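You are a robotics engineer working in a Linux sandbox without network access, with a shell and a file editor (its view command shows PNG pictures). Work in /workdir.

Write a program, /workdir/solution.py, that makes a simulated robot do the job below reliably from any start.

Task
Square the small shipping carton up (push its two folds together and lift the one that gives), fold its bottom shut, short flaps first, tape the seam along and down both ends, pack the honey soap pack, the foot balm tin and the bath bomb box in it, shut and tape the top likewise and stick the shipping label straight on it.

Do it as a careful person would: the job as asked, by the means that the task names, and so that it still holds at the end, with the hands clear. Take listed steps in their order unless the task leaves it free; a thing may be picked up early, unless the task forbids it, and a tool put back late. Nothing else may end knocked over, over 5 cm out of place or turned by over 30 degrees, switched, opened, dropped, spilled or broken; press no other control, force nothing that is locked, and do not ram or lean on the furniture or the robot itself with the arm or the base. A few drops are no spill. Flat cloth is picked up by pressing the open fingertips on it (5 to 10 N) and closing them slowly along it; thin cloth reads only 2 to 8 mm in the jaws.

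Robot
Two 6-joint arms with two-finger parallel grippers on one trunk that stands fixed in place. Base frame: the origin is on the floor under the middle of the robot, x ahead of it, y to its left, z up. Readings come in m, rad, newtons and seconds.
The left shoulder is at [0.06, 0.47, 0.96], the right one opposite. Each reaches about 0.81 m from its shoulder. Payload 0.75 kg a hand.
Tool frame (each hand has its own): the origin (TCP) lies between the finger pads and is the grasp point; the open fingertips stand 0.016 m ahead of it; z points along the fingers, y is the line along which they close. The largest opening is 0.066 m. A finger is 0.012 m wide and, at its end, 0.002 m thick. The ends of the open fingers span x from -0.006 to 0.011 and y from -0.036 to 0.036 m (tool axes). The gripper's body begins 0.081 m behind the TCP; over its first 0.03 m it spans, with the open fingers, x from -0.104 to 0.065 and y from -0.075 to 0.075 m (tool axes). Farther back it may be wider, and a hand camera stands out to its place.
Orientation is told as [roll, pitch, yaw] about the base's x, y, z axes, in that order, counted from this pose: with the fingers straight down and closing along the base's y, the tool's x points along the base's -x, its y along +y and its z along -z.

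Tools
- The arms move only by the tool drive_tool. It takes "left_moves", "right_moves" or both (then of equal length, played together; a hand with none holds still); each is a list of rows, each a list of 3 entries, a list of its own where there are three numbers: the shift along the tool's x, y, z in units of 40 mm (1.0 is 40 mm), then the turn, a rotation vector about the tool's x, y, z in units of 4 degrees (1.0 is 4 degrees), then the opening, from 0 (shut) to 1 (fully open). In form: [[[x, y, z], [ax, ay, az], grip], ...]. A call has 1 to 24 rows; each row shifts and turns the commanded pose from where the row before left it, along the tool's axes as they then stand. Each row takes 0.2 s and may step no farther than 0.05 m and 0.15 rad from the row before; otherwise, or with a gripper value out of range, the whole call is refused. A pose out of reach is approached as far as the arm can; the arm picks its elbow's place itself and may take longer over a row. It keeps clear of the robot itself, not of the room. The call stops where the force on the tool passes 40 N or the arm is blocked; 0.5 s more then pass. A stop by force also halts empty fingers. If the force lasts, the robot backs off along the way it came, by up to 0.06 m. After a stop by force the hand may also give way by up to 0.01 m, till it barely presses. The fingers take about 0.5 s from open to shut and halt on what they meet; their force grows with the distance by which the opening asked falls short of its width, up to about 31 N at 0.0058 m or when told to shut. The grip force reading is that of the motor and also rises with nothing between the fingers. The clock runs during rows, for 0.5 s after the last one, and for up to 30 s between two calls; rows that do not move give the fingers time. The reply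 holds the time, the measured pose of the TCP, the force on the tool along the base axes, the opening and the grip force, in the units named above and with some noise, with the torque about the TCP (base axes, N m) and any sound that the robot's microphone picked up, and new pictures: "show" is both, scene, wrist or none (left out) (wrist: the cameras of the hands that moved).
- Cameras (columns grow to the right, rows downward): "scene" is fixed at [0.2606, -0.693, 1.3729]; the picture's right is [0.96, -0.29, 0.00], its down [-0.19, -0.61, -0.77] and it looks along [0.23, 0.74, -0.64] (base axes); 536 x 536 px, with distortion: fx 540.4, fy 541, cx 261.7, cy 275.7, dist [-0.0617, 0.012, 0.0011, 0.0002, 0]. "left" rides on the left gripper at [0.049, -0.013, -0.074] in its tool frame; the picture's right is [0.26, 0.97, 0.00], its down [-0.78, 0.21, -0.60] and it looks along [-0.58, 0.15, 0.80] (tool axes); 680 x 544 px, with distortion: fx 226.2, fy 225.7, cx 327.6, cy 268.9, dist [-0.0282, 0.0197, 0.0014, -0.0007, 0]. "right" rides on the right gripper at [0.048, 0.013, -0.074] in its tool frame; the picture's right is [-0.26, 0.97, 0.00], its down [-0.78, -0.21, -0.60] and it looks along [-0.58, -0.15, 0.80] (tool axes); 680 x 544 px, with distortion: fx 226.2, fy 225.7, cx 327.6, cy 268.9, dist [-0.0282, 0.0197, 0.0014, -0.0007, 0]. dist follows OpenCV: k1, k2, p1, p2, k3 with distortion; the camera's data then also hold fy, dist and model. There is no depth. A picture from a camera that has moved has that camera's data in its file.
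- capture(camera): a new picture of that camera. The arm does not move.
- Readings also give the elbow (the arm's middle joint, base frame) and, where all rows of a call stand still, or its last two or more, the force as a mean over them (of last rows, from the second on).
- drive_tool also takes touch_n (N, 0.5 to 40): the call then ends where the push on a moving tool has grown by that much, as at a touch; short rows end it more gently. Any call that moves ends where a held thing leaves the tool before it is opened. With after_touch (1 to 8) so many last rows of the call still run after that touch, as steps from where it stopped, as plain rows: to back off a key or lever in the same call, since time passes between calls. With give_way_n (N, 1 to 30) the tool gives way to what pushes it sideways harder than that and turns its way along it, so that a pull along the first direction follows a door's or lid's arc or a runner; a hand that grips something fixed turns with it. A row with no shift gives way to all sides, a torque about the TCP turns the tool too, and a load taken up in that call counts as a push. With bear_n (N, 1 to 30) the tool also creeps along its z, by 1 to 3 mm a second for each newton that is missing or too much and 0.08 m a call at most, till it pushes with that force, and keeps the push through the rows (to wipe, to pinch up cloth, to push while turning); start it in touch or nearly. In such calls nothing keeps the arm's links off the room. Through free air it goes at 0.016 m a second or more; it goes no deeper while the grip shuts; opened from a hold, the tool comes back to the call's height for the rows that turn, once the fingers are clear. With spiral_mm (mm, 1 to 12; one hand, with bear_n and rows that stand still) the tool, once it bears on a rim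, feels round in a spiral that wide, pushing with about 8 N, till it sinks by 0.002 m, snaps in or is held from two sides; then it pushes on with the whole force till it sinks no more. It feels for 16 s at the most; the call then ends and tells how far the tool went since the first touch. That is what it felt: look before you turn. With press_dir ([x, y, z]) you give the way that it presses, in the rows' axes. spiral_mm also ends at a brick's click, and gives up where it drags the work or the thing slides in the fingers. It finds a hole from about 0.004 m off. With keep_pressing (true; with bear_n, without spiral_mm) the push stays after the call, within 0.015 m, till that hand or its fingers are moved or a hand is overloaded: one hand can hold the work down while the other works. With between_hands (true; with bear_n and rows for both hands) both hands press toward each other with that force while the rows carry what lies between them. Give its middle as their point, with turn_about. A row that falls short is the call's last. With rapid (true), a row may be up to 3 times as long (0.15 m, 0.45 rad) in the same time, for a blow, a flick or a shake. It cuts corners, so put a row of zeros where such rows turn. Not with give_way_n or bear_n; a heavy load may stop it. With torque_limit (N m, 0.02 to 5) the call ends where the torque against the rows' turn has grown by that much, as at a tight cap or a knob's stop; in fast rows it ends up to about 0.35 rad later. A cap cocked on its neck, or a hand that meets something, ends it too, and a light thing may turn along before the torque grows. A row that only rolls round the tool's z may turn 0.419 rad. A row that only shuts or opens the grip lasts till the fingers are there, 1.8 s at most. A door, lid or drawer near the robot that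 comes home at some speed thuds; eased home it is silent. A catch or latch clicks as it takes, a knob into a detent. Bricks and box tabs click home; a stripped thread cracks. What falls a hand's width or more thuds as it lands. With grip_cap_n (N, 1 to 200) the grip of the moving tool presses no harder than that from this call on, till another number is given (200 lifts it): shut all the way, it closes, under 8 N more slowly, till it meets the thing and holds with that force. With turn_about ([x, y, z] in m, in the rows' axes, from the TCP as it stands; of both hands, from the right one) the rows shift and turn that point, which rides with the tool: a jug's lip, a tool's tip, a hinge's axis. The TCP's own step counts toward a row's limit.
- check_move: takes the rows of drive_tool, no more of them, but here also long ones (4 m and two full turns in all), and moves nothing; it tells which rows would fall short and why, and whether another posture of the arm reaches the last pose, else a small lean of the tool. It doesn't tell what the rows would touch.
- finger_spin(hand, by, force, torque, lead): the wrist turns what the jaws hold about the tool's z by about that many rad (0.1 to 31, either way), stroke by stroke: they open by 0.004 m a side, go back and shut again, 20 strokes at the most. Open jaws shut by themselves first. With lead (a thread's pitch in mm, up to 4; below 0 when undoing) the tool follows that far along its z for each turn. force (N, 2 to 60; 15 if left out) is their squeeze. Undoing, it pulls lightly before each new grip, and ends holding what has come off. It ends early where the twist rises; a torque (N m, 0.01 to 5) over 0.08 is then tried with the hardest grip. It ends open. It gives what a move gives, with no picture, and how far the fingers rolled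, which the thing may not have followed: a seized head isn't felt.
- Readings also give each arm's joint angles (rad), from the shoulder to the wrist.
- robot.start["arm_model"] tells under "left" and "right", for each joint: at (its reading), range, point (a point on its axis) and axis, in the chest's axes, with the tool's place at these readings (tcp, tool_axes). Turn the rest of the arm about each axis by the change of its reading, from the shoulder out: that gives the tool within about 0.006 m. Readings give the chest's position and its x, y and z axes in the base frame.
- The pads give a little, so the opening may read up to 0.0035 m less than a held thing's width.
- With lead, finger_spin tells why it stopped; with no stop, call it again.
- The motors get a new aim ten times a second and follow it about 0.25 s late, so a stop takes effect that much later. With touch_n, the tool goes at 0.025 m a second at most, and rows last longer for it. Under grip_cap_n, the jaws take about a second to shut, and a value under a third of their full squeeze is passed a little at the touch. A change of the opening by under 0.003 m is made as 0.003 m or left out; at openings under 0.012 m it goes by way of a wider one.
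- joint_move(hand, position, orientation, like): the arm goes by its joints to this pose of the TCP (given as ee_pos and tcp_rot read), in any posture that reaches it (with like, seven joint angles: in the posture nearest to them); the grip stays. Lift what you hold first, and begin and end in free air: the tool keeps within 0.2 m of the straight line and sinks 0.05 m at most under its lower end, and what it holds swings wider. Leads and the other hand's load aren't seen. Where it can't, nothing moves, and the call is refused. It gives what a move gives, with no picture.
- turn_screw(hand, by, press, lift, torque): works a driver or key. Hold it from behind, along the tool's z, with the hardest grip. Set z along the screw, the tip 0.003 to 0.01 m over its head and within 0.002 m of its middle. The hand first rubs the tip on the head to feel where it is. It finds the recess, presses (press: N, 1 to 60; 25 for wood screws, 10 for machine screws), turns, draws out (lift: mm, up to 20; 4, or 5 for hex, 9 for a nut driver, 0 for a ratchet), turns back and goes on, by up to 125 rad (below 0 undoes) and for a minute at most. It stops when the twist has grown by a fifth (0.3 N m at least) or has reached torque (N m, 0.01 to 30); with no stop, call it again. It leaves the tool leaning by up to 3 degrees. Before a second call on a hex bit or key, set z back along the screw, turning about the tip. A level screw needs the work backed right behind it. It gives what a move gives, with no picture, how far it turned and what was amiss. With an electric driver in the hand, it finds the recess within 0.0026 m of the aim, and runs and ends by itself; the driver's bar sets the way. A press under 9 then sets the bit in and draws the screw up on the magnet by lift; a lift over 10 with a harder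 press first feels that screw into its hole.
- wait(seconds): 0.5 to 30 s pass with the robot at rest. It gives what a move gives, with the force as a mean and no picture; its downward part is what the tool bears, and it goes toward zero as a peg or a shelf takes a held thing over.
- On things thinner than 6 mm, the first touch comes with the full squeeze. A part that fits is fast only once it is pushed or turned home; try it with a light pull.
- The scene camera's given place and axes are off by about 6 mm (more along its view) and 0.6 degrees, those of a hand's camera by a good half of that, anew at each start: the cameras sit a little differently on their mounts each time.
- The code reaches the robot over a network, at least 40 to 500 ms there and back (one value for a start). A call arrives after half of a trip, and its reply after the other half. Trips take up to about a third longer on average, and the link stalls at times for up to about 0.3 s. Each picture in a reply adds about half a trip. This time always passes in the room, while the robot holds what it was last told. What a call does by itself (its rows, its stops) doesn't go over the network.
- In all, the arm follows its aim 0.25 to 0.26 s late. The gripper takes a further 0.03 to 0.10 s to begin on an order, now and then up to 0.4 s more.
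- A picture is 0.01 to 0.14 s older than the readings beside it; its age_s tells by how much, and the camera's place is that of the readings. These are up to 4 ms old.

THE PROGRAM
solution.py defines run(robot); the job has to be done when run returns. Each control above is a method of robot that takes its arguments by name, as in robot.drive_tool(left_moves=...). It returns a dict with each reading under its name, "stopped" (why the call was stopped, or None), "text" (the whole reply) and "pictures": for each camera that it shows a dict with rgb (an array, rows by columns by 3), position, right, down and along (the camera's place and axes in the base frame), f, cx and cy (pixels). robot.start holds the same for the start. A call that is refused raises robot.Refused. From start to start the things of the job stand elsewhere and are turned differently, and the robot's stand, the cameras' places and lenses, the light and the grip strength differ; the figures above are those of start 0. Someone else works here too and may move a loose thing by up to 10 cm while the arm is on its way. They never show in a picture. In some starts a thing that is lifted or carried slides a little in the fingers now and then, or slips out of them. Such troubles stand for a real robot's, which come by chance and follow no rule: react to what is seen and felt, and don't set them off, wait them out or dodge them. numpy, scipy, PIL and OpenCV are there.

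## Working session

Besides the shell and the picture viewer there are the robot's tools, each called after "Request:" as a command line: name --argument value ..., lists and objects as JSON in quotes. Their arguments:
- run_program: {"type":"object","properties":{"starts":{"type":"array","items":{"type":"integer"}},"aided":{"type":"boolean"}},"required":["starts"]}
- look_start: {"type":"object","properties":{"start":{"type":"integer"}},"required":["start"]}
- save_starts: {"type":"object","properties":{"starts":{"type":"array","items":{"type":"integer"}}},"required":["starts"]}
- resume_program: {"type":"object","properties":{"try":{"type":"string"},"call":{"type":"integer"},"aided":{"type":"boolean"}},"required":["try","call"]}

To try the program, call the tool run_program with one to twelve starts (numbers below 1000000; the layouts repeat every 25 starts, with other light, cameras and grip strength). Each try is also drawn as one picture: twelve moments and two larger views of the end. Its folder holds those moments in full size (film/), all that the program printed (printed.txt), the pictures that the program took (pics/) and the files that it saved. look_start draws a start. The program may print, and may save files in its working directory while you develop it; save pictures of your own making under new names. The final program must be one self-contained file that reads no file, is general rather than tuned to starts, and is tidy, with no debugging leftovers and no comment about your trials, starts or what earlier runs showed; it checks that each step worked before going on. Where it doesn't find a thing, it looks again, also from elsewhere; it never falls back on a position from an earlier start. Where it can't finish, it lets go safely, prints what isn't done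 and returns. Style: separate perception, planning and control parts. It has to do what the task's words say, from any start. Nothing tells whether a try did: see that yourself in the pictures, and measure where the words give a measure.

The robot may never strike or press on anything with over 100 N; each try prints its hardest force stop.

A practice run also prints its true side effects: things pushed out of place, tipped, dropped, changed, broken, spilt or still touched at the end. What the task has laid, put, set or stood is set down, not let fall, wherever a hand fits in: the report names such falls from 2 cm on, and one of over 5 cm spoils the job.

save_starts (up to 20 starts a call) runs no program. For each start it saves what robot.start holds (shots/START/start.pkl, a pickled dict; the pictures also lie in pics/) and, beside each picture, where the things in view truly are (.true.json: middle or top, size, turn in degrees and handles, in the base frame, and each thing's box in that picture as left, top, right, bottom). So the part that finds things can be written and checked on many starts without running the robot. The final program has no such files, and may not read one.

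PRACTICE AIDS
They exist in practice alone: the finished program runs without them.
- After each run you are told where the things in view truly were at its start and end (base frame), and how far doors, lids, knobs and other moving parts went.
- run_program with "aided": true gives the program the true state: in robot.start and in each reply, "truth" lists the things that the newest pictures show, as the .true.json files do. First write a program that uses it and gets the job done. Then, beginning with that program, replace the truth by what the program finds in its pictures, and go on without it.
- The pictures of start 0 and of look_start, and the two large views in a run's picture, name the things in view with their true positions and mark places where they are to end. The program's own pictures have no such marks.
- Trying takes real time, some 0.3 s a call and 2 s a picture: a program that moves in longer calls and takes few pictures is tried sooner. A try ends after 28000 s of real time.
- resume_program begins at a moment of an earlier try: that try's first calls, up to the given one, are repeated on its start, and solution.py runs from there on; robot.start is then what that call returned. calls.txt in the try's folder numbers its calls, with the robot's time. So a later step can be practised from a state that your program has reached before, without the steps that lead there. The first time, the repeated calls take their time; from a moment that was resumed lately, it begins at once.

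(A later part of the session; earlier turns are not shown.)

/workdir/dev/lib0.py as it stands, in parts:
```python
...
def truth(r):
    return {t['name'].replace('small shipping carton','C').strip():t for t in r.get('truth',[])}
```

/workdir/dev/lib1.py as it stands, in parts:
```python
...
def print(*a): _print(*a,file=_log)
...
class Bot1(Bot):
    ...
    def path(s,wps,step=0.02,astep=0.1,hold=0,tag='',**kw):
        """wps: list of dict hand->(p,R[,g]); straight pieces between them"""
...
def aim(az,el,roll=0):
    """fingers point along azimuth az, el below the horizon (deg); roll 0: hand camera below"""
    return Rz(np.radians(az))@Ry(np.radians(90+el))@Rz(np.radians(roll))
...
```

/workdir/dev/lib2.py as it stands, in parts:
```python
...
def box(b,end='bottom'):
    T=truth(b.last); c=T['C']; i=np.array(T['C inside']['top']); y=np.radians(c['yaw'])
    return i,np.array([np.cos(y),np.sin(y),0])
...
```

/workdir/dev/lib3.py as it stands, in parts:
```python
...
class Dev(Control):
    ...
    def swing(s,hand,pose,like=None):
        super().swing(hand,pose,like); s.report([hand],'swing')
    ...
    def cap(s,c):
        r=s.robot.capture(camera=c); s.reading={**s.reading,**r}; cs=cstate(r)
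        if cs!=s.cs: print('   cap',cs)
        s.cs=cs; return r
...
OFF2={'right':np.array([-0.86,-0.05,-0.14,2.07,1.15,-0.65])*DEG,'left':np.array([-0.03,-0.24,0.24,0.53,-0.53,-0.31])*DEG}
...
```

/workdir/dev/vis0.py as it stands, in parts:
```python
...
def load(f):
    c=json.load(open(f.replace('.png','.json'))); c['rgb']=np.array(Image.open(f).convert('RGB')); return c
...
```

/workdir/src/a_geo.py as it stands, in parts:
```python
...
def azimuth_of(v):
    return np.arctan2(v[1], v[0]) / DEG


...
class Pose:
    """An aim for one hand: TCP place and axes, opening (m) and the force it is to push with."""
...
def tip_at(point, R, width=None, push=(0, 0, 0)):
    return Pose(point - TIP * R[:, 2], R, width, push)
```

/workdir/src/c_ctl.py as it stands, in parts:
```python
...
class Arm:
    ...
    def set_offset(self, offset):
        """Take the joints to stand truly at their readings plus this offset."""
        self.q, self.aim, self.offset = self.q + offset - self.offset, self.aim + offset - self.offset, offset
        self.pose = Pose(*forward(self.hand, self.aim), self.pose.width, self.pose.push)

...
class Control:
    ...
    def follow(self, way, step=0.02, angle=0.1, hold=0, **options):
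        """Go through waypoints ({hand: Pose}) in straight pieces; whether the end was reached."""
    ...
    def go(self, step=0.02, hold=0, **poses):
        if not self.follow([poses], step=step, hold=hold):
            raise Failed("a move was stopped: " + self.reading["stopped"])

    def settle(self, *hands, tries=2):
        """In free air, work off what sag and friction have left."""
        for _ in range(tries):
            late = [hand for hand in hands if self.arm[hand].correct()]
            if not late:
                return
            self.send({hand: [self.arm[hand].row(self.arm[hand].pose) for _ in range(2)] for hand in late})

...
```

```bash
cd /workdir && cat dev/lib3.py dev/lib2.py dev/show.sh dev/mont.py; echo ------; cat solution.py
```

```text
"""dev wrapper round src/*: logging, call counting, checkpoints"""
import sys,os,glob,pickle,builtins,warnings; warnings.filterwarnings('ignore')
sys.path.insert(0,'/workdir/src'); sys.path.insert(0,'/workdir/dev')
from c_ctl import *
import lib1
from lib1 import cstate,records,truth,print
import lib0
class Dev(Control):
    def __init__(s,robot):
        super().__init__(robot); st=robot.start; s.cs=''
        if st['time']>0:
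            for f in sorted(glob.glob('/workdir/runs/*/data.pkl'),reverse=True):
                hit=[r for r in records(f) if -0.051<st['time']-r[2]['time']<2.5 and np.allclose(r[2]['right_ee_pos'],st['right_ee_pos'],atol=1.5e-3) and np.allclose(r[2]['left_ee_pos'],st['left_ee_pos'],atol=1.5e-3)]
                if hit:
                    r=hit[-1]; print('restored',f,r[0])
                    if len(r)>4:
                        s.arm=r[4]
                        for a in s.arm.values(): a.offset=getattr(a,'offset',np.zeros(6))
                        s.take(st)
                    else:
                        for h in HANDS: s.arm[h].sent=r[1][h]; s.arm[h].pose.width=r[3][h]*OPEN
                    break
            else: raise RuntimeError('not restored')
    @property
    def last(s): return s.reading
    def meas(s,h): n=s.arm[h].now; return n.p,n.R
    def send(s,rows,**o):
        ok=super().send(rows,**o); s.report(list(rows)); return ok
    def swing(s,hand,pose,like=None):
        super().swing(hand,pose,like); s.report([hand],'swing')
    def report(s,hands,tag=''):
        r=s.reading; tag=tag or getattr(s,'tag','')
        with open('data.pkl','ab') as f: pickle.dump((tag,{h:s.arm[h].sent for h in HANDS},{k:v for k,v in r.items() if k!='pictures'},{h:s.arm[h].pose.width/OPEN for h in HANDS},s.arm),f)
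        if getattr(s,'quiet',False): return
        o=f"[{tag}] t={r['time']:.0f}"
        for h in hands:
            a=s.arm[h]; n=a.now
            o+=f" {h[0].upper()}{n.p.round(3)} e{((n.p-a.pose.p)*1e3).round(0)} F{np.round(a.force,0)} w{a.width*1e3:.0f} a{np.linalg.norm(turn_vector(n.R.T@a.pose.R))/DEG:.1f}"
        if r['stopped']: o+=' STOP '+r['stopped'][:80]
        if r.get('heard'): o+=' HEARD '+str(r['heard'])
        cs=cstate(r)
        if cs!=s.cs: o+='\n      '+cs
        s.cs=cs; print(o)
    def cap(s,c):
        r=s.robot.capture(camera=c); s.reading={**s.reading,**r}; cs=cstate(r)
        if cs!=s.cs: print('   cap',cs)
        s.cs=cs; return r
from lib2 import flap,box,gunframe,gl
import lib2
def gunpose(*a,**k): return Pose(*lib2.gunpose(*a,**k),0.0)
def forkpose(*a,**k): p,R,g=lib2.forkpose(*a,**k); return Pose(p,R,g*OPEN)
def gunB(roller,t,lean,beta=50,ur=0.197):
    n=np.cross(t,Z); l=np.radians(lean); be=np.radians(beta)
    u=-(np.cos(l)*Z+np.sin(l)*t); v=-np.cos(l)*t+np.sin(l)*Z
    return Pose(roller-ur*u+0.033*v,axes(np.cos(be)*u+np.sin(be)*n,u),0.0)

OFF2={'right':np.array([-0.86,-0.05,-0.14,2.07,1.15,-0.65])*DEG,'left':np.array([-0.03,-0.24,0.24,0.53,-0.53,-0.31])*DEG}
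def gunT(roller,t,lean):
    n=np.cross(t,Z); l=np.radians(lean); be=51.2*DEG
    u=-(np.cos(l)*Z+np.sin(l)*t); R=axes(np.cos(be)*u+np.sin(be)*n,u)
    return Pose(roller-R@np.array([0.164,0.032,0.119]),R,0.0)
from lib1 import *
Z=np.array([0,0,1.])
def flap(b,n):
    t=truth(b.last)['C '+n+' flap']; return np.array(t['pivot']),np.array(t['axis']),t['now']
def hookpose(H,nin,xdir,a,e,side=0,r=0.058,off=0,w=0.04,dz=0.005):
    """outer pad edge on the flap at angle a; tool x about along xdir; side>0 leans the wrist toward xdir"""
    nin=unit(nin); t=unit(xdir-nin*(xdir@nin)); e=np.radians(e); a=np.radians(a); sd=np.radians(side)
    z0=np.cos(e)*nin-np.sin(e)*Z; yin=np.sin(e)*nin+np.cos(e)*Z
    z=np.cos(sd)*z0-np.sin(sd)*t
    R=frame(z,x=t)
    c=H+r*(np.sin(a)*nin+np.cos(a)*Z)+0.004*(-np.cos(a)*nin+np.sin(a)*Z)+off*t+dz*Z
    return (c-0.016*z+w/2*yin,R,w/0.066)
def box(b,end='bottom'):
    T=truth(b.last); c=T['C']; i=np.array(T['C inside']['top']); y=np.radians(c['yaw'])
    return i,np.array([np.cos(y),np.sin(y),0])
def gs(b):
    g=truth(b.last).get('blue tape gun')
    if g: print('    gun',g['centre'],g['yaw'],g['tilt'],g['foot_top_z'],g['handles'],'M',b.last['right_moment'],b.last['right_grasp_force'])
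def azv(a): a=np.radians(a); return np.array([np.cos(a),np.sin(a),0])
def gunpose(roller,t,lean,beta=50,ur=0.197):
    """right hand pose for the roller centre at roller, travel t, handle leaning forward by lean"""
    n=np.cross(t,Z); l=np.radians(lean); be=np.radians(beta)
    u=-(np.cos(l)*Z+np.sin(l)*t); v=-np.cos(l)*t+np.sin(l)*Z
    R=frame(np.cos(be)*u+np.sin(be)*n,x=-u)
    return (roller-ur*u+0.033*v,R)
def forkpose(H,nin,a,e=55,r=0.055,w=0.066,xs=None,dz=0.0):
    """inner fingertip on the flap at angle a"""
    e=np.radians(e); a=np.radians(a)
    z=np.cos(e)*nin-np.sin(e)*Z; yin=np.sin(e)*nin+np.cos(e)*Z
    R=frame(z,x=xs)
    c=H+r*(np.sin(a)*nin+np.cos(a)*Z)+0.005*(-np.cos(a)*nin+np.sin(a)*Z)+dz*Z
    return (c-0.016*z-w/2*yin,R,w/0.066)
def gunframe(b):
    g=truth(b.last).get('blue tape gun')
    if not g: return None
    p,R=b.meas('right'); c=np.array(g['centre']); dv=c-np.array(g['handles'][0])
    v=R[:,1]*np.sign(R[:,1]@(c-p)); u=unit(dv-0.0169*v); v=unit(v-u*(v@u))
    return c+0.1415*u-0.0505*v,u,v
def gl(b,C,t):
    f=gunframe(b)
    if f is None: return
    o,u,v=f; n=np.cross(t,Z); r=o-C
    print('    roller t,n,z',np.round([r@t*1e3,r@n*1e3,r[2]*1e3]),'lean %.0f side %.0f'%(np.degrees(np.arctan2(-u@t,-u[2])),np.degrees(np.arcsin(u@n))),'F t,n,z',np.round(np.array([t,n,Z])@b.last['right_ft_force'],1),'M',np.round(np.array([t,n,Z])@b.last['right_moment'],2))
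    return r
#!/bin/bash
# show.sh [cols width n_last pattern]: log of the newest run and a montage of its pictures
cd /workdir; R=$(ls -d runs/* | tail -1); echo $R
[ -z "$NOLOG" ] && cut -c1-${CUT:-200} $R/log.txt | tail -${TAIL:-60}
F=$(ls $R/pics/*${4}*.png | grep -v /000_ | tail -${3:-6})
[ -n "$F" ] && python3 dev/mont.py /tmp/a.png ${1:-3} ${2:-420} $F
true
import sys
from PIL import Image, ImageDraw
# usage: mont.py out cols width files...
out,cols,w=sys.argv[1],int(sys.argv[2]),int(sys.argv[3]); fs=sys.argv[4:]
ims=[]
for f in fs:
    crop=None
    if ':' in f: f,c=f.split(':'); crop=tuple(map(int,c.split(',')))
    im=Image.open(f).convert('RGB')
    if crop: im=im.crop(crop)
    im=im.resize((w,int(im.height*w/im.width)),Image.LANCZOS)
    ImageDraw.Draw(im).text((2,2),f.split('/')[-1],fill=(255,255,0))
    ims.append(im)
h=max(i.height for i in ims)
W=Image.new('RGB',(w*cols,h*((len(ims)+cols-1)//cols)))
for i,im in enumerate(ims): W.paste(im,(w*(i%cols),h*(i//cols)))
W.save(out)
------
import os,sys,time
sys.path.insert(0,'/workdir/dev')
from lib3 import *
def run(robot):
    b=Dev(robot); b.cap('scene')
    c,d=box(b); n=np.cross(Z,d); C=np.array([c[0],c[1],0.919]); L=b.arm['left']
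    def lab(cam='left'):
        T=truth(b.cap(cam)); t=T.get('shipping label'); print('     label',t and {k:v for k,v in t.items() if k!='name'})
    b.swing('right',Pose([0.5,-0.12,1.05],aim(70,55)))
    R=aim(0,25,90); P=Pose([0.535,0.125,0.815],R,0.03)
    b.swing('left',P.but([-0.07,0.02,0.07])); b.go(left=P.but([-0.04,0,0.005])); lab()
    b.go(left=P,step=0.008,hold=1); lab(); b.go(left=P.but(width=0),hold=4); lab()
    for dx,dz in ((-0.005,0.01),(-0.015,0.025),(-0.03,0.05),(-0.05,0.09),(-0.08,0.16)):
        b.go(left=P.but([dx,0,dz],width=0),step=0.005); lab('scene')
    lab(); lab('right')
```

View /workdir/start0/pics/000_scene.png

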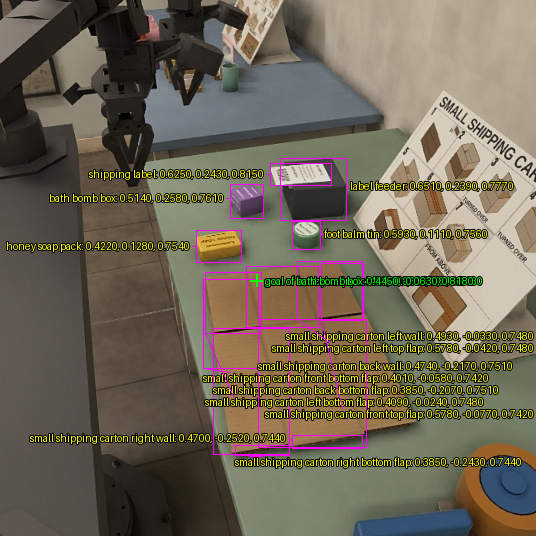

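```bash
cd /workdir && python3 - <<'E'
import json
for n in ('scene','left'):
    import glob
    f=glob.glob(f'shots/2/pics/*{n}*.true.json')[0]
    d=json.load(open(f))
    d=d if isinstance(d,list) else d.get('things',d)
    for t in d:
        if 'carton' not in t['name'] or t['name']=='small shipping carton': print({k:v for k,v in t.items() if k!='box'})
    break
E
cat dev/lib1.py | sed -n 1,111p | grep -n "def cstate" -A22; grep -n "def truth" -A8 dev/lib1.py; tail -20 runs/055_start2/log.txt
```

```text
{'name': 'small shipping carton', 'centre': [0.445, -0.145, 0.742], 'size': [0.22, 0.101, 0.004], 'yaw': -90.0, 'tilt': 0, 'foot_top_z': [0.74, 0.743]}
{'name': 'honey soap pack', 'centre': [0.461, 0.181, 0.754], 'size': [0.08, 0.05, 0.028], 'yaw': 15.0, 'tilt': 0, 'foot_top_z': [0.74, 0.768]}
{'name': 'foot balm tin', 'centre': [0.426, 0.086, 0.756], 'size': [0.054, 0.054, 0.031], 'yaw': -16.0, 'tilt': 0, 'foot_top_z': [0.74, 0.771]}
{'name': 'bath bomb box', 'centre': [0.329, 0.103, 0.761], 'size': [0.052, 0.052, 0.042], 'yaw': 121.0, 'tilt': 0, 'foot_top_z': [0.74, 0.782]}
{'name': 'shipping label', 'centre': [0.585, 0.125, 0.815], 'size': [0.076, 0.114, 0.0], 'yaw': -90.0, 'tilt': 0, 'foot_top_z': [0.814, 0.816]}
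{'name': 'label feeder', 'centre': [0.611, 0.125, 0.777], 'size': [0.12, 0.118, 0.075], 'yaw': -90.0, 'tilt': 0, 'foot_top_z': [0.74, 0.815]}
10:def cstate(r):
11-    T=truth(r); o=[]
12-    if 'C' in T: c=T['C']; o.append(f"C{c['centre']} y{c['yaw']} t{c['tilt']}")
13-    for k,t in sorted(T.items()):
14-        if k.startswith('C ') and 'now' in t: o.append(''.join(w[0] for w in k.split()[1:]).replace('bbf','Bb').replace('btf','Bt').replace('fbf','Fb').replace('ftf','Ft').replace('lbf','Lb').replace('ltf','Lt').replace('rbf','Rb').replace('rtf','Rt')+'=%.0f'%t['now'])
15-    return ' '.join(o)
16-def records(f):
17-    with open(f,'rb') as fh:
18-        while True:
19-            try: yield pickle.load(fh)
20-            except EOFError: return
21-class Bot1(Bot):
22-    def __init__(s,robot):
23-        super().__init__(robot)
24-        st=robot.start
25-        if st['time']>0:
26-            import glob
27-            for f in sorted(glob.glob('/workdir/runs/*/data.pkl'),reverse=True):
28-                hit=[r for r in records(f) if -0.051<st['time']-r[2]['time']<2.0 and np.allclose(r[2]['right_ee_pos'],st['right_ee_pos'],atol=1e-3) and np.allclose(r[2]['left_ee_pos'],st['left_ee_pos'],atol=1e-3)]
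29-                if hit:
30-                    r=hit[-1]; s.cmd=r[1]
31-                    if len(r)>3: s.g=r[3]
32-                    print('restored',f,r[0]); break
restored /workdir/runs/054_start2/data.pkl swing
   cap C[0.352, -0.108, 0.866] y-23.0 t90 Bb=90 Bt=-1 bw=89 Fb=90 Lb=96 lw=91 Rb=91 rw=91
[swing] t=459 R[ 0.5   -0.12   1.049] e[-0.  0. -1.] F[-2. -2. -1.] w50 a0.3
      C[0.352, -0.108, 0.866] y-23.0 t90 Bb=90 Bt=-1 bw=89 Fb=90 Ft=1 Lb=96 lw=91 Rb=91 rw=91
[swing] t=462 L[0.47  0.149 0.892] e[5. 4. 7.] F[1. 2. 9.] w44 a2.7
      C[0.347, -0.112, 0.866] y-24.0 t90 Bb=90 Bt=-3 bw=89 Fb=90 Ft=2 Lb=96 lw=91 Rb=91 rw=91
[] t=464 L[0.503 0.105 0.879] e[  8. -20.  59.] F[-10.  11.  36.] w30 a11.0
      C[0.373, -0.155, 0.866] y-25.0 t92 Bb=90 Bt=-24 bw=89 Fb=90 Ft=2 Lb=96 lw=91 Rb=90 rw=91
     label {'centre': [0.585, 0.125, 0.815], 'size': [0.076, 0.114, 0.0], 'yaw': -90.0, 'tilt': 0, 'foot_top_z': [0.814, 0.816]}
[] t=466 L[0.541 0.117 0.838] e[ 6. -8. 23.] F[-2.  1.  4.] w29 a3.4 STOP stopped in row 7 (left hand): the force on the tool passed its limit at 40 N (th
      C[0.399, -0.17, 0.866] y-24.0 t91 Bb=90 Bt=-17 bw=89 Fb=90 Ft=1 Lb=96 lw=91 Rb=90 rw=91
```

```bash
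cd /workdir && ls runs/055_start2 runs/055_start2/pics; python3 dev/mont.py /tmp/a.png 3 500 shots/2/pics/000_scene.png shots/2/pics/000_left.png shots/2/pics/000_right.png
```

```text
runs/055_start2:
calls.txt
data.pkl
film
film.png
log.txt
pics
printed.txt
solution.py

runs/055_start2/pics:
299_scene.json
299_scene.png
303_left.json
303_left.png
```

View /tmp/a.png

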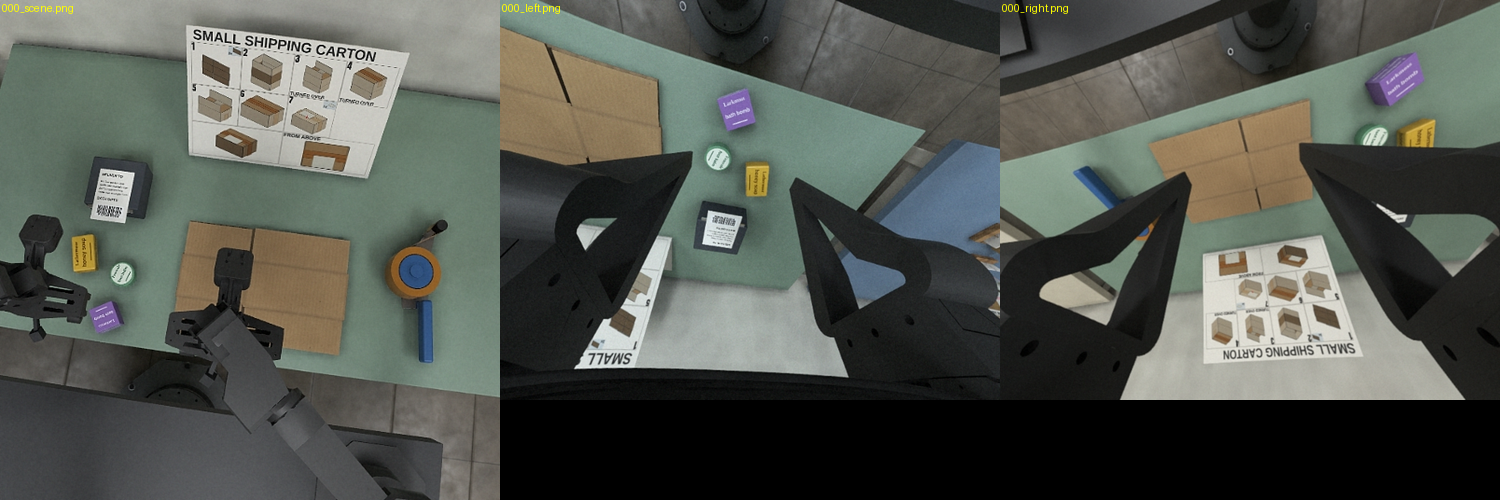

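```bash
cd /workdir && cat > solution.py <<'E'
import os,sys,time
sys.path.insert(0,'/workdir/dev')
from lib3 import *
def run(robot):
    b=Dev(robot)
    for h in HANDS: b.arm[h].set_offset(OFF2[h])
    def lab(cam='right'):
        T=truth(b.cap(cam)); t=T.get('shipping label'); print('     label',t and {k:v for k,v in t.items() if k not in('name','box')})
    b.swing('right',Pose([0.50,-0.10,0.90],aim(70,35,180)))
    R=aim(0,30,-90); P=Pose([0.533,0.125,0.817],R,0.03)
    b.swing('left',P.but([-0.05,0.0,0.07])); b.go(left=P.but([-0.035,0,0.012])); b.settle('left'); lab('left')
    b.go(left=P,step=0.008,hold=1); lab(); b.go(left=P.but(width=0),hold=4); lab()
    for dx,dz in ((0.002,0.015),(0.012,0.04),(0.03,0.07),(0.05,0.1),(0.05,0.14),(-0.03,0.16)):
        b.go(left=P.but([dx,0,dz],width=0),step=0.005); lab()
    lab('scene'); lab('left')
E
```

```text
(no output)
```

Request:
run_program --starts '[2]' --aided true

```text
start 2: the program ran to its end; ended at 32 s after 24 calls; force stops 0; side effects: gift label is still touched; picture: runs/056_start2/film.png
truly, at the start (base frame, m): small shipping carton middle [0.445, -0.145, 0.742], turned -90.0 degrees; honey soap pack middle [0.461, 0.181, 0.754], turned 15.0 degrees; small shipping carton inside top [0.4, -0.145, 0.818], turned -90.0 degrees; foot balm tin middle [0.426, 0.086, 0.756], turned -16.0 degrees; bath bomb box middle [0.329, 0.103, 0.761], turned 121.0 degrees; shipping label middle [0.585, 0.125, 0.815], turned -90.0 degrees; small shipping carton left bottom flap middle [0.36, -0.11, 0.748], turned to 0.0 degrees (shut 90.0, open 0.0); small shipping carton front bottom flap middle [0.356, -0.145, 0.742], turned to 0.0 degrees (shut 90.0, open 0.0); small shipping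 carton back bottom flap middle [0.356, -0.295, 0.751], turned to 0.0 degrees (shut 90.0, open 0.0); small shipping carton left wall middle [0.445, -0.11, 0.748], turned to 2.0 degrees (shut 90.0, open 0.0); small shipping carton back wall middle [0.445, -0.295, 0.751], turned to 178.0 degrees (shut 90.0, open 0.0); label feeder middle [0.611, 0.125, 0.777], turned -90.0 degrees; small shipping carton left top flap middle [0.53, -0.11, 0.748], turned to 0.0 degrees (shut 90.0, open 0.0); small shipping carton front top flap middle [0.534, -0.145, 0.742], turned to 0.0 degrees (shut 90.0, open 0.0); small shipping carton back top flap middle [0.534, -0.295, 0.751], turned to 0.0 degrees (shut 90.0, open 0.0)
truly, at the end (base frame, m): honey soap pack middle [0.461, 0.181, 0.754], turned 15.0 degrees; small shipping carton inside top [0.4, -0.145, 0.818], turned -90.0 degrees; foot balm tin middle [0.426, 0.086, 0.756], turned -16.0 degrees; bath bomb box middle [0.329, 0.103, 0.761], turned 121.0 degrees; shipping label middle [0.544, 0.124, 0.942], turned -90.0 degrees; small shipping carton left top flap middle [0.53, -0.11, 0.748], turned to 0.0 degrees (shut 90.0, open 0.0); small shipping carton left wall middle [0.445, -0.11, 0.748], turned to 2.0 degrees (shut 90.0, open 0.0); small shipping carton front top flap middle [0.534, -0.145, 0.742], turned to 0.0 degrees (shut 90.0, open 0.0); small shipping carton left bottom flap middle [0.36, -0.11, 0.748], turned to 0.0 degrees (shut 90.0, open 0.0); small shipping carton front bottom flap middle [0.356, -0.145, 0.742], turned to 0.0 degrees (shut 90.0, open 0.0); label feeder middle [0.611, 0.125, 0.777], turned -90.0 degrees; small shipping carton back top flap middle [0.534, -0.295, 0.751], turned to 0.0 degrees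 (shut 90.0, open 0.0); small shipping carton back wall middle [0.445, -0.295, 0.751], turned to 178.0 degrees (shut 90.0, open 0.0); small shipping carton back bottom flap middle [0.356, -0.295, 0.751], turned to 0.0 degrees (shut 90.0, open 0.0); leaflet middle [0.824, -0.22, 0.873], turned -90.0 degrees
truly, parts that move: small shipping carton left bottom flap turns from 90 (shut) to 0 (open) degrees: 0 at the start, 0 to 0 on the way, 0 at the end; small shipping carton front bottom flap turns from 90 (shut) to 0 (open) degrees: 0 at the start, 0 to 0 on the way, 0 at the end; small shipping carton back bottom flap turns from 90 (shut) to 0 (open) degrees: 0 at the start, 0 to 0 on the way, 0 at the end; small shipping carton left wall turns from 90 (shut) to 0 (open) degrees: 2 at the start, 2 to 2 on the way, 2 at the end; small shipping carton back wall turns from 90 (shut) to 0 (open) degrees: 178 at the start, 178 to 178 on the way, 178 at the end; small shipping carton left top flap turns from 90 (shut) to 0 (open) degrees: 0 at the start, 0 to 0 on the way, 0 at the end; small shipping carton front top flap turns from 90 (shut) to 0 (open) degrees: 0 at the start, 0 to 0 on the way, 0 at the end; small shipping carton back top flap turns from 90 (shut) to 0 (open) degrees: 0 at the start, 0 to 0 on the way, 0 at the end
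```

```bash
cd /workdir && CUT=220 dev/show.sh 4 420 12
```

```text
runs/056_start2
[swing] t=2 R[ 0.501 -0.1    0.899] e[ 1. -0. -1.] F[ 0. -0.  0.] w66 a0.3
      C[0.445, -0.145, 0.742] y-90.0 t0 Bb=0 Bt=0 bw=178 Fb=0 Ft=0 Lb=0 Lt=0 lw=2
[swing] t=6 L[0.484 0.125 0.886] e[ 1.  0. -1.] F[ 0. -0.  1.] w66 a0.4
[] t=7 L[0.496 0.123 0.827] e[-2. -2. -2.] F[-2.  2.  2.] w29 a0.5
[] t=8 L[0.5   0.124 0.832] e[ 2. -1.  3.] F[ 1. -0. -2.] w29 a0.3
[] t=10 L[0.499 0.125 0.829] e[1. 0. 0.] F[-0.  1.  2.] w29 a0.5
   cap Bb=0 Bt=0 bw=178 Fb=0 Ft=0 Lb=0 Lt=0 lw=2
     label {'centre': [0.585, 0.125, 0.815], 'size': [0.076, 0.114, 0.0], 'yaw': -90.0, 'tilt': 0, 'foot_top_z': [0.814, 0.816]}
[] t=12 L[0.533 0.125 0.817] e[-0. -0. -0.] F[-2.  2.  1.] w29 a0.7
     label {'centre': [0.585, 0.125, 0.815], 'size': [0.076, 0.114, 0.0], 'yaw': -90.0, 'tilt': 0, 'foot_top_z': [0.814, 0.816]}
[] t=14 L[0.538 0.123 0.831] e[ 5. -2. 14.] F[-10.   7.  13.] w0 a2.0
     label {'centre': [0.588, 0.124, 0.824], 'size': [0.076, 0.114, 0.0], 'yaw': -90.0, 'tilt': 0, 'foot_top_z': [0.815, 0.833]}
[] t=16 L[0.538 0.123 0.836] e[ 3. -2.  4.] F[ 3. -2. -2.] w0 a0.6
     label {'centre': [0.589, 0.124, 0.826], 'size': [0.076, 0.114, 0.0], 'yaw': -90.0, 'tilt': 5, 'foot_top_z': [0.815, 0.838]}
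[] t=19 L[0.545 0.126 0.856] e[ 0.  1. -1.] F[-0. -1. -1.] w0 a0.2
     label {'centre': [0.594, 0.126, 0.836], 'size': [0.076, 0.114, 0.0], 'yaw': -90.0, 'tilt': 22, 'foot_top_z': [0.815, 0.857]}
[] t=21 L[0.563 0.126 0.886] e[ 0.  1. -1.] F[ 1. -1. -2.] w0 a0.3
     label {'centre': [0.603, 0.126, 0.851], 'size': [0.076, 0.114, 0.0], 'yaw': -90.0, 'tilt': 42, 'foot_top_z': [0.815, 0.887]}
[] t=24 L[0.583 0.124 0.916] e[-0. -1. -1.] F[-0.  0. -1.] w0 a0.5
     label {'centre': [0.624, 0.126, 0.882], 'size': [0.076, 0.114, 0.0], 'yaw': -90.0, 'tilt': 43, 'foot_top_z': [0.846, 0.919]}
[] t=27 L[0.584 0.125 0.956] e[ 1.  0. -1.] F[-0.  0. -2.] w0 a0.3
     label {'centre': [0.624, 0.127, 0.921], 'size': [0.076, 0.114, 0.0], 'yaw': -90.0, 'tilt': 43, 'foot_top_z': [0.885, 0.958]}
[] t=31 L[0.504 0.123 0.976] e[ 1. -2. -1.] F[ 2. -2. -1.] w0 a0.3
     label {'centre': [0.544, 0.124, 0.942], 'size': [0.076, 0.114, 0.0], 'yaw': -90.0, 'tilt': 43, 'foot_top_z': [0.905, 0.978]}
     label {'centre': [0.544, 0.124, 0.942], 'size': [0.076, 0.114, 0.0], 'yaw': -90.0, 'tilt': 43, 'foot_top_z': [0.905, 0.978]}
     label {'centre': [0.544, 0.124, 0.942], 'size': [0.076, 0.114, 0.0], 'yaw': -90.0, 'tilt': 43, 'foot_top_z': [0.905, 0.978]}
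```

View /tmp/a.png

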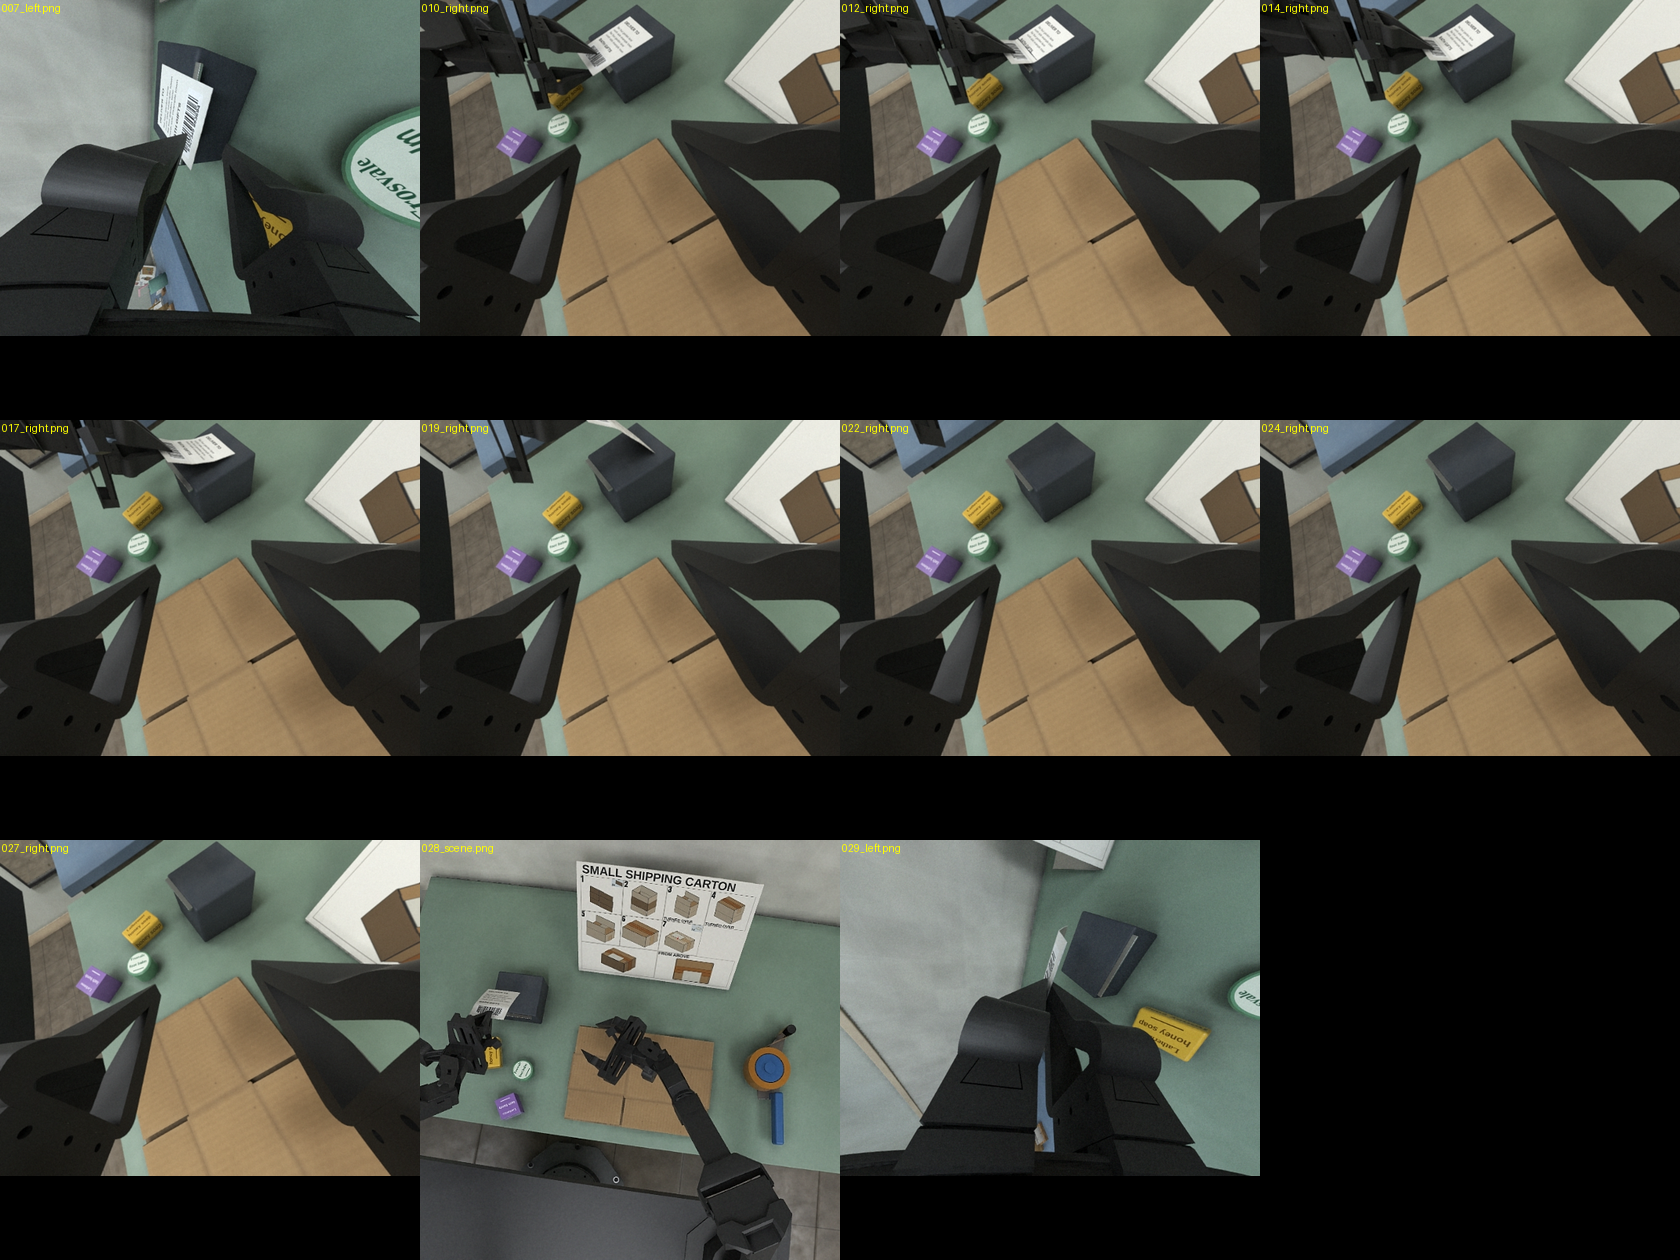

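```bash
cd /workdir
cat > solution.py <<'E'
import os,sys,time
sys.path.insert(0,'/workdir/dev')
from lib3 import *
def run(robot):
    b=Dev(robot); b.cap('scene')
    c,d=box(b); n=np.cross(Z,d); C=np.array([c[0],c[1],0.919]); print(C,d)
    def lab(cam='right'):
        T=truth(b.cap(cam)); t=T.get('shipping label'); print('     label',t and {k:v for k,v in t.items() if k not in('name','box','size')})
    b.swing('right',Pose([0.52,-0.2,1.03],aim(90,55)))
    R=aim(0,20,-90); P=Pose([0.529,0.125,0.820],R,0.024)
    b.swing('left',P.but([-0.03,0.03,0.1])); b.go(left=P.but([-0.035,0,0.015])); b.settle('left')
    b.go(left=P,step=0.008,hold=1); b.go(left=P.but(width=0),hold=4); lab('scene')
    b.follow([{'left':P.but([dx,0,dz],width=0)} for dx,dz in ((0.002,0.015),(0.012,0.04),(0.025,0.07),(0.025,0.1),(-0.02,0.2))],step=0.008); lab('scene')
    az=azimuth_of(d); end=C+0.037*n+0.057*d
    def hold(a,el): return Pose(end-0.111*np.cos(a*DEG)*d+(0.111*np.sin(a*DEG)+0.002)*Z,aim(az,el,-90),0)
    b.go(left=hold(33,20).but([0,0,0.03])); b.settle('left'); lab()
    b.go(left=hold(33,20),step=0.005); lab()
    b.go(left=hold(20,20),step=0.005); lab()
    b.go(left=hold(6,20),step=0.005); lab(); lab('scene')
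E
```

```text
(no output)
```

Request:
resume_program --try "runs/054_start2" --call 238 --aided true

```text
start 2: the program ran to its end; ended at 489 s after 21 calls; force stops 0; side effects: gift label is still touched; picture: runs/057_start2/film.png
truly, at the start (base frame, m): small shipping carton middle [0.445, -0.145, 0.742], turned -90.0 degrees; honey soap pack middle [0.461, 0.181, 0.754], turned 15.0 degrees; small shipping carton inside top [0.4, -0.145, 0.818], turned -90.0 degrees; foot balm tin middle [0.426, 0.086, 0.756], turned -16.0 degrees; bath bomb box middle [0.329, 0.103, 0.761], turned 121.0 degrees; shipping label middle [0.585, 0.125, 0.815], turned -90.0 degrees; small shipping carton left bottom flap middle [0.36, -0.11, 0.748], turned to 0.0 degrees (shut 90.0, open 0.0); small shipping carton front bottom flap middle [0.356, -0.145, 0.742], turned to 0.0 degrees (shut 90.0, open 0.0); small shipping carton back bottom flap middle [0.356, -0.295, 0.751], turned to 0.0 degrees (shut 90.0, open 0.0); small shipping carton left wall middle [0.445, -0.11, 0.748], turned to 2.0 degrees (shut 90.0, open 0.0); small shipping carton back wall middle [0.445, -0.295, 0.751], turned to 178.0 degrees (shut 90.0, open 0.0); label feeder middle [0.611, 0.125, 0.777], turned -90.0 degrees; small shipping carton left top flap middle [0.53, -0.11, 0.748], turned to 0.0 degrees (shut 90.0, open 0.0); small shipping carton front top flap middle [0.534, -0.145, 0.742], turned to 0.0 degrees (shut 90.0, open 0.0); small shipping carton back top flap middle [0.534, -0.295, 0.751], turned to 0.0 degrees (shut 90.0, open 0.0)
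truly, at the end (base frame, m): small shipping carton middle [0.351, -0.107, 0.866], turned -23.0 degrees; honey soap pack middle [0.461, 0.181, 0.754], turned 15.0 degrees; small shipping carton inside top [0.382, -0.037, 0.911], turned -23.0 degrees; foot balm tin middle [0.424, 0.104, 0.756], turned -15.0 degrees; bath bomb box middle [0.326, 0.113, 0.761], turned 113.0 degrees; shipping label middle [0.399, -0.005, 0.925], turned -113.0 degrees; small shipping carton left bottom flap middle [0.313, -0.007, 0.909], turned to 96.5 degrees (shut 90.0, open 0.0); small shipping carton back bottom flap middle [0.395, -0.001, 0.917], turned to 90.3 degrees (shut 90.0, open 0.0); small shipping carton back wall middle [0.41, 0.035, 0.866], turned to 89.4 degrees (shut 90.0, open 0.0); small shipping carton front bottom flap middle [0.367, -0.072, 0.917], turned to 90.3 degrees (shut 90.0, open 0.0); small shipping carton left wall middle [0.278, 0.008, 0.866], turned to 90.6 degrees (shut 90.0, open 0.0); small shipping carton right bottom flap middle [0.448, -0.066, 0.913], turned to 90.1 degrees (shut 90.0, open 0.0); small shipping carton back top flap middle [0.411, 0.035, 0.778], turned to -0.4 degrees (shut 90.0, open 0.0); small shipping carton right wall middle [0.484, -0.08, 0.866], turned to 90.6 degrees (shut 90.0, open 0.0); small shipping carton front top flap middle [0.352, -0.107, 0.778], turned to 1.2 degrees (shut 90.0, open 0.0); small shipping carton right top flap middle [0.484, -0.081, 0.782], turned to -0.0 degrees (shut 90.0, open 0.0)
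truly, parts that move: small shipping carton left bottom flap turns from 90 (shut) to 0 (open) degrees: 0 at the start, 0 to 96.5 on the way, 96.5 at the end; small shipping carton front bottom flap turns from 90 (shut) to 0 (open) degrees: 0 at the start, 0 to 90.3 on the way, 90.3 at the end; small shipping carton back bottom flap turns from 90 (shut) to 0 (open) degrees: 0 at the start, 0 to 90.4 on the way, 90.3 at the end; small shipping carton left wall turns from 90 (shut) to 0 (open) degrees: 2 at the start, 2 to 90.6 on the way, 90.6 at the end; small shipping carton back wall turns from 90 (shut) to 0 (open) degrees: 178 at the start, 89.4 to 178 on the way, 89.4 at the end; small shipping carton left top flap turns from 90 (shut) to 0 (open) degrees: 0 at the start, 0 to 0 on the way, 0 at the end; small shipping carton front top flap turns from 90 (shut) to 0 (open) degrees: 0 at the start, 0 to 1.2 on the way, 1.2 at the end; small shipping carton back top flap turns from 90 (shut) to 0 (open) degrees: 0 at the start, -0.6 to 0 on the way, -0.4 at the end
```

```bash
cd /workdir && CUT=220 dev/show.sh 4 420 7
```

```text
runs/057_start2
restored /workdir/runs/054_start2/data.pkl swing
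   cap C[0.352, -0.108, 0.866] y-23.0 t90 Bb=90 Bt=-1 bw=89 Fb=90 Lb=96 lw=91 Rb=91 rw=91
[ 0.382 -0.038  0.919] [ 0.9205 -0.3907  0.    ]
[swing] t=460 R[ 0.52  -0.2    1.028] e[-0. -0. -2.] F[-3. -1. -1.] w50 a0.5
      C[0.352, -0.108, 0.866] y-23.0 t90 Bb=90 Bt=-1 bw=89 Fb=90 Ft=1 Lb=96 lw=91 Rb=91 rw=91
[swing] t=462 L[0.5   0.155 0.92 ] e[ 1.  0. -0.] F[-0. -0.  1.] w44 a0.5
[] t=464 L[0.491 0.126 0.832] e[-3.  1. -3.] F[-1.  1.  1.] w24 a0.5
[] t=465 L[0.493 0.126 0.832] e[-1.  1. -3.] F[-2.  1.  1.] w24 a0.5
[] t=466 L[0.495 0.125 0.836] e[ 1. -0.  1.] F[-0.  1. -1.] w24 a0.6
[] t=468 L[0.529 0.125 0.82 ] e[ 0. -0. -0.] F[-2.  1.  1.] w24 a0.2
[] t=470 L[0.532 0.124 0.827] e[ 3. -1.  7.] F[-8.  6.  9.] w0 a1.3
     label {'centre': [0.586, 0.125, 0.821], 'yaw': -90.0, 'tilt': 0, 'foot_top_z': [0.815, 0.827]}
[] t=478 L[0.509 0.124 1.018] e[ 0. -1. -2.] F[ 2. -1. -1.] w0 a0.5
     label {'centre': [0.557, 0.125, 0.989], 'yaw': -90.0, 'tilt': 35, 'foot_top_z': [0.959, 1.018]}
[] t=481 L[0.363 0.009 1.013] e[-0. -1.  2.] F[-0. -0.  1.] w0 a0.7
   cap C[0.352, -0.108, 0.866] y-23.0 t90 Bb=90 Bt=-1 bw=89 Fb=90 Ft=1 Lb=96 lw=91 Rb=91 Rt=-0 rw=91
     label {'centre': [0.406, -0.01, 0.983], 'yaw': -113.0, 'tilt': 35, 'foot_top_z': [0.953, 1.013]}
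[] t=484 L[0.363 0.008 0.981] e[ 0. -2. -0.] F[0. 0. 1.] w0 a0.3
     label {'centre': [0.407, -0.01, 0.951], 'yaw': -113.0, 'tilt': 35, 'foot_top_z': [0.922, 0.981]}
[] t=486 L[0.353 0.013 0.96 ] e[ 0. -2.  1.] F[ 0. -0.  1.] w0 a0.3
      C[0.352, -0.108, 0.866] y-23.0 t90 Bb=90 Bt=-1 bw=89 Fb=90 Ft=1 Lb=96 lw=91 Rb=90 Rt=-0 rw=91
     label {'centre': [0.402, -0.008, 0.939], 'yaw': -113.0, 'tilt': 22, 'foot_top_z': [0.918, 0.959]}
[] t=488 L[0.348 0.016 0.933] e[ 1. -1.  0.] F[ 0. -1.  1.] w0 a0.3
      C[0.351, -0.107, 0.866] y-23.0 t90 Bb=90 Bt=-0 bw=89 Fb=90 Ft=1 Lb=96 lw=91 Rb=90 Rt=-0 rw=91
     label {'centre': [0.399, -0.005, 0.925], 'yaw': -113.0, 'tilt': 3, 'foot_top_z': [0.918, 0.932]}
     label {'centre': [0.399, -0.005, 0.925], 'yaw': -113.0, 'tilt': 3, 'foot_top_z': [0.918, 0.932]}
```

View /tmp/a.png

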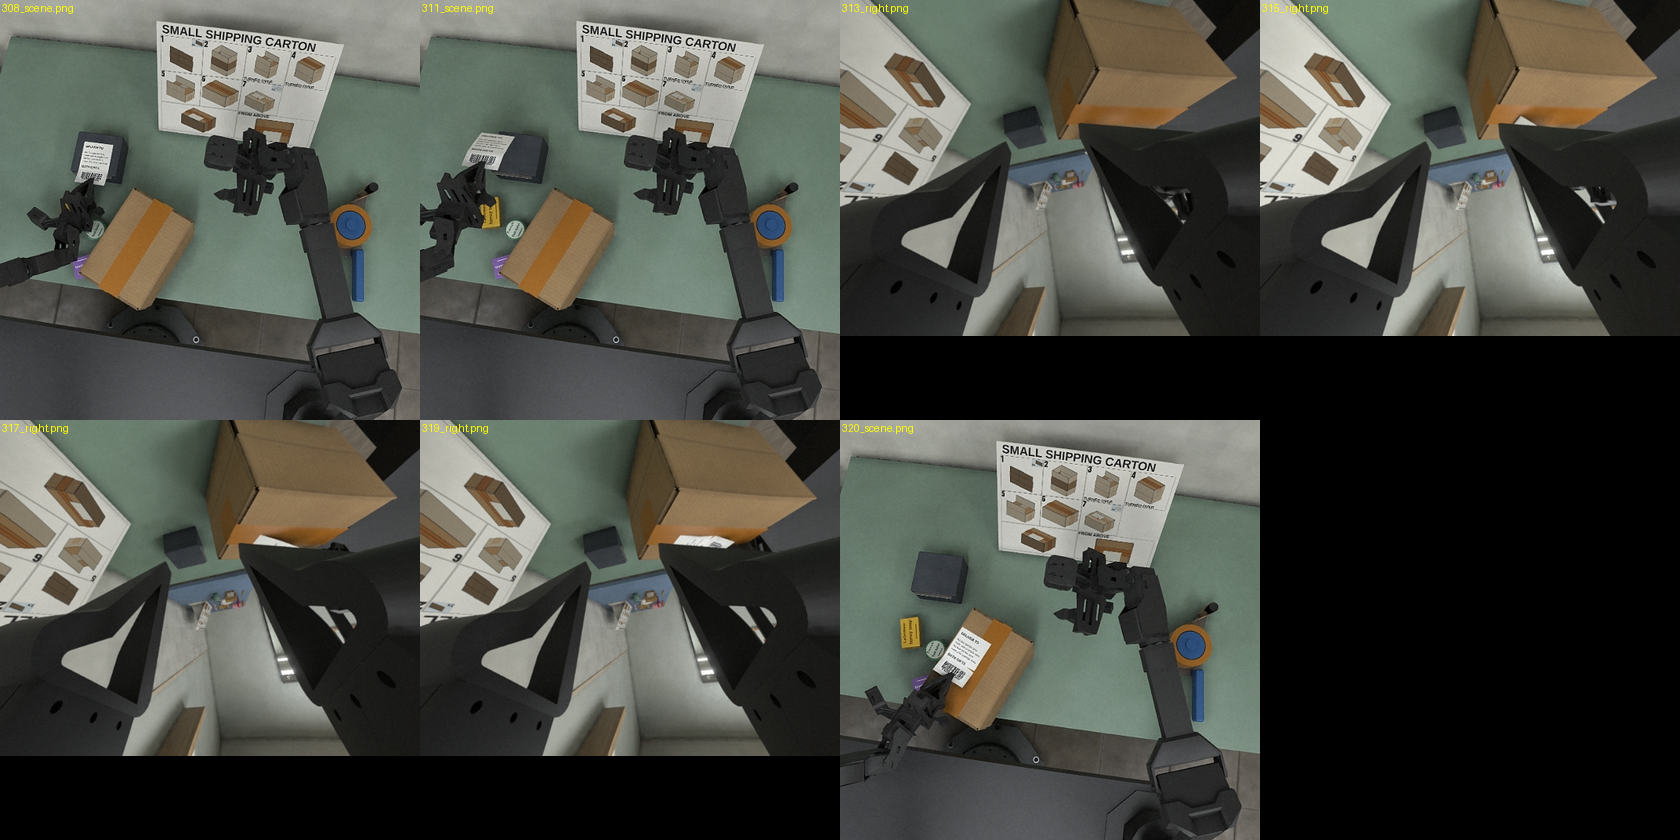

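```bash
cd /workdir && tail -3 runs/057_start2/calls.txt; cat > solution.py <<'E'
import os,sys,time
sys.path.insert(0,'/workdir/dev')
from lib3 import *
def run(robot):
    b=Dev(robot); b.cap('scene')
    c,d=box(b); n=np.cross(Z,d); C=np.array([c[0],c[1],0.919]); print(C,d)
    def lab(cam='scene'):
        T=truth(b.cap(cam)); t=T.get('shipping label'); print('     label',t and {k:v for k,v in t.items() if k not in('name','box','size')})
    M=C+0.037*n
    Rr=aim(110,60)
    def poke(s,w,F=0,z=0.0): return tip_at(M+s*d+w*n+z*Z,Rr,0.0,-F*Z)
    b.go(right=poke(0.03,0,0,0.05)); b.settle('right')
    b.go(right=poke(0.03,0,0,0.005),step=0.008); b.go(right=poke(0.03,0,6),hold=2); lab()
    P=b.arm['left'].pose
    b.go(left=P.but([0,0,0.004],width=0.012),hold=3); lab()
    b.go(left=P.but(-0.015*d+0.005*Z,width=0.012),step=0.004); lab()
    b.go(left=P.but(-0.04*d+0.01*Z,width=0.012),step=0.005); lab()
    b.go(left=P.but(-0.04*d+0.08*Z+0.05*n,width=0.03)); lab('left')
    b.go(right=poke(0.03,0,0,0.03)); lab(); lab('right')
    for s in (0.0,-0.025,-0.05):
        b.follow([{'right':p} for p in (poke(s,0,0,0.012),poke(s,0,0,0.002),poke(s,0,6),poke(s,0,6))],step=0.005,hold=1)
        b.go(right=poke(s,0,0,0.015)); lab('left')
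E
```

```text
257 488.3 s drive_tool
258 488.5 s capture
259 488.9 s capture
```

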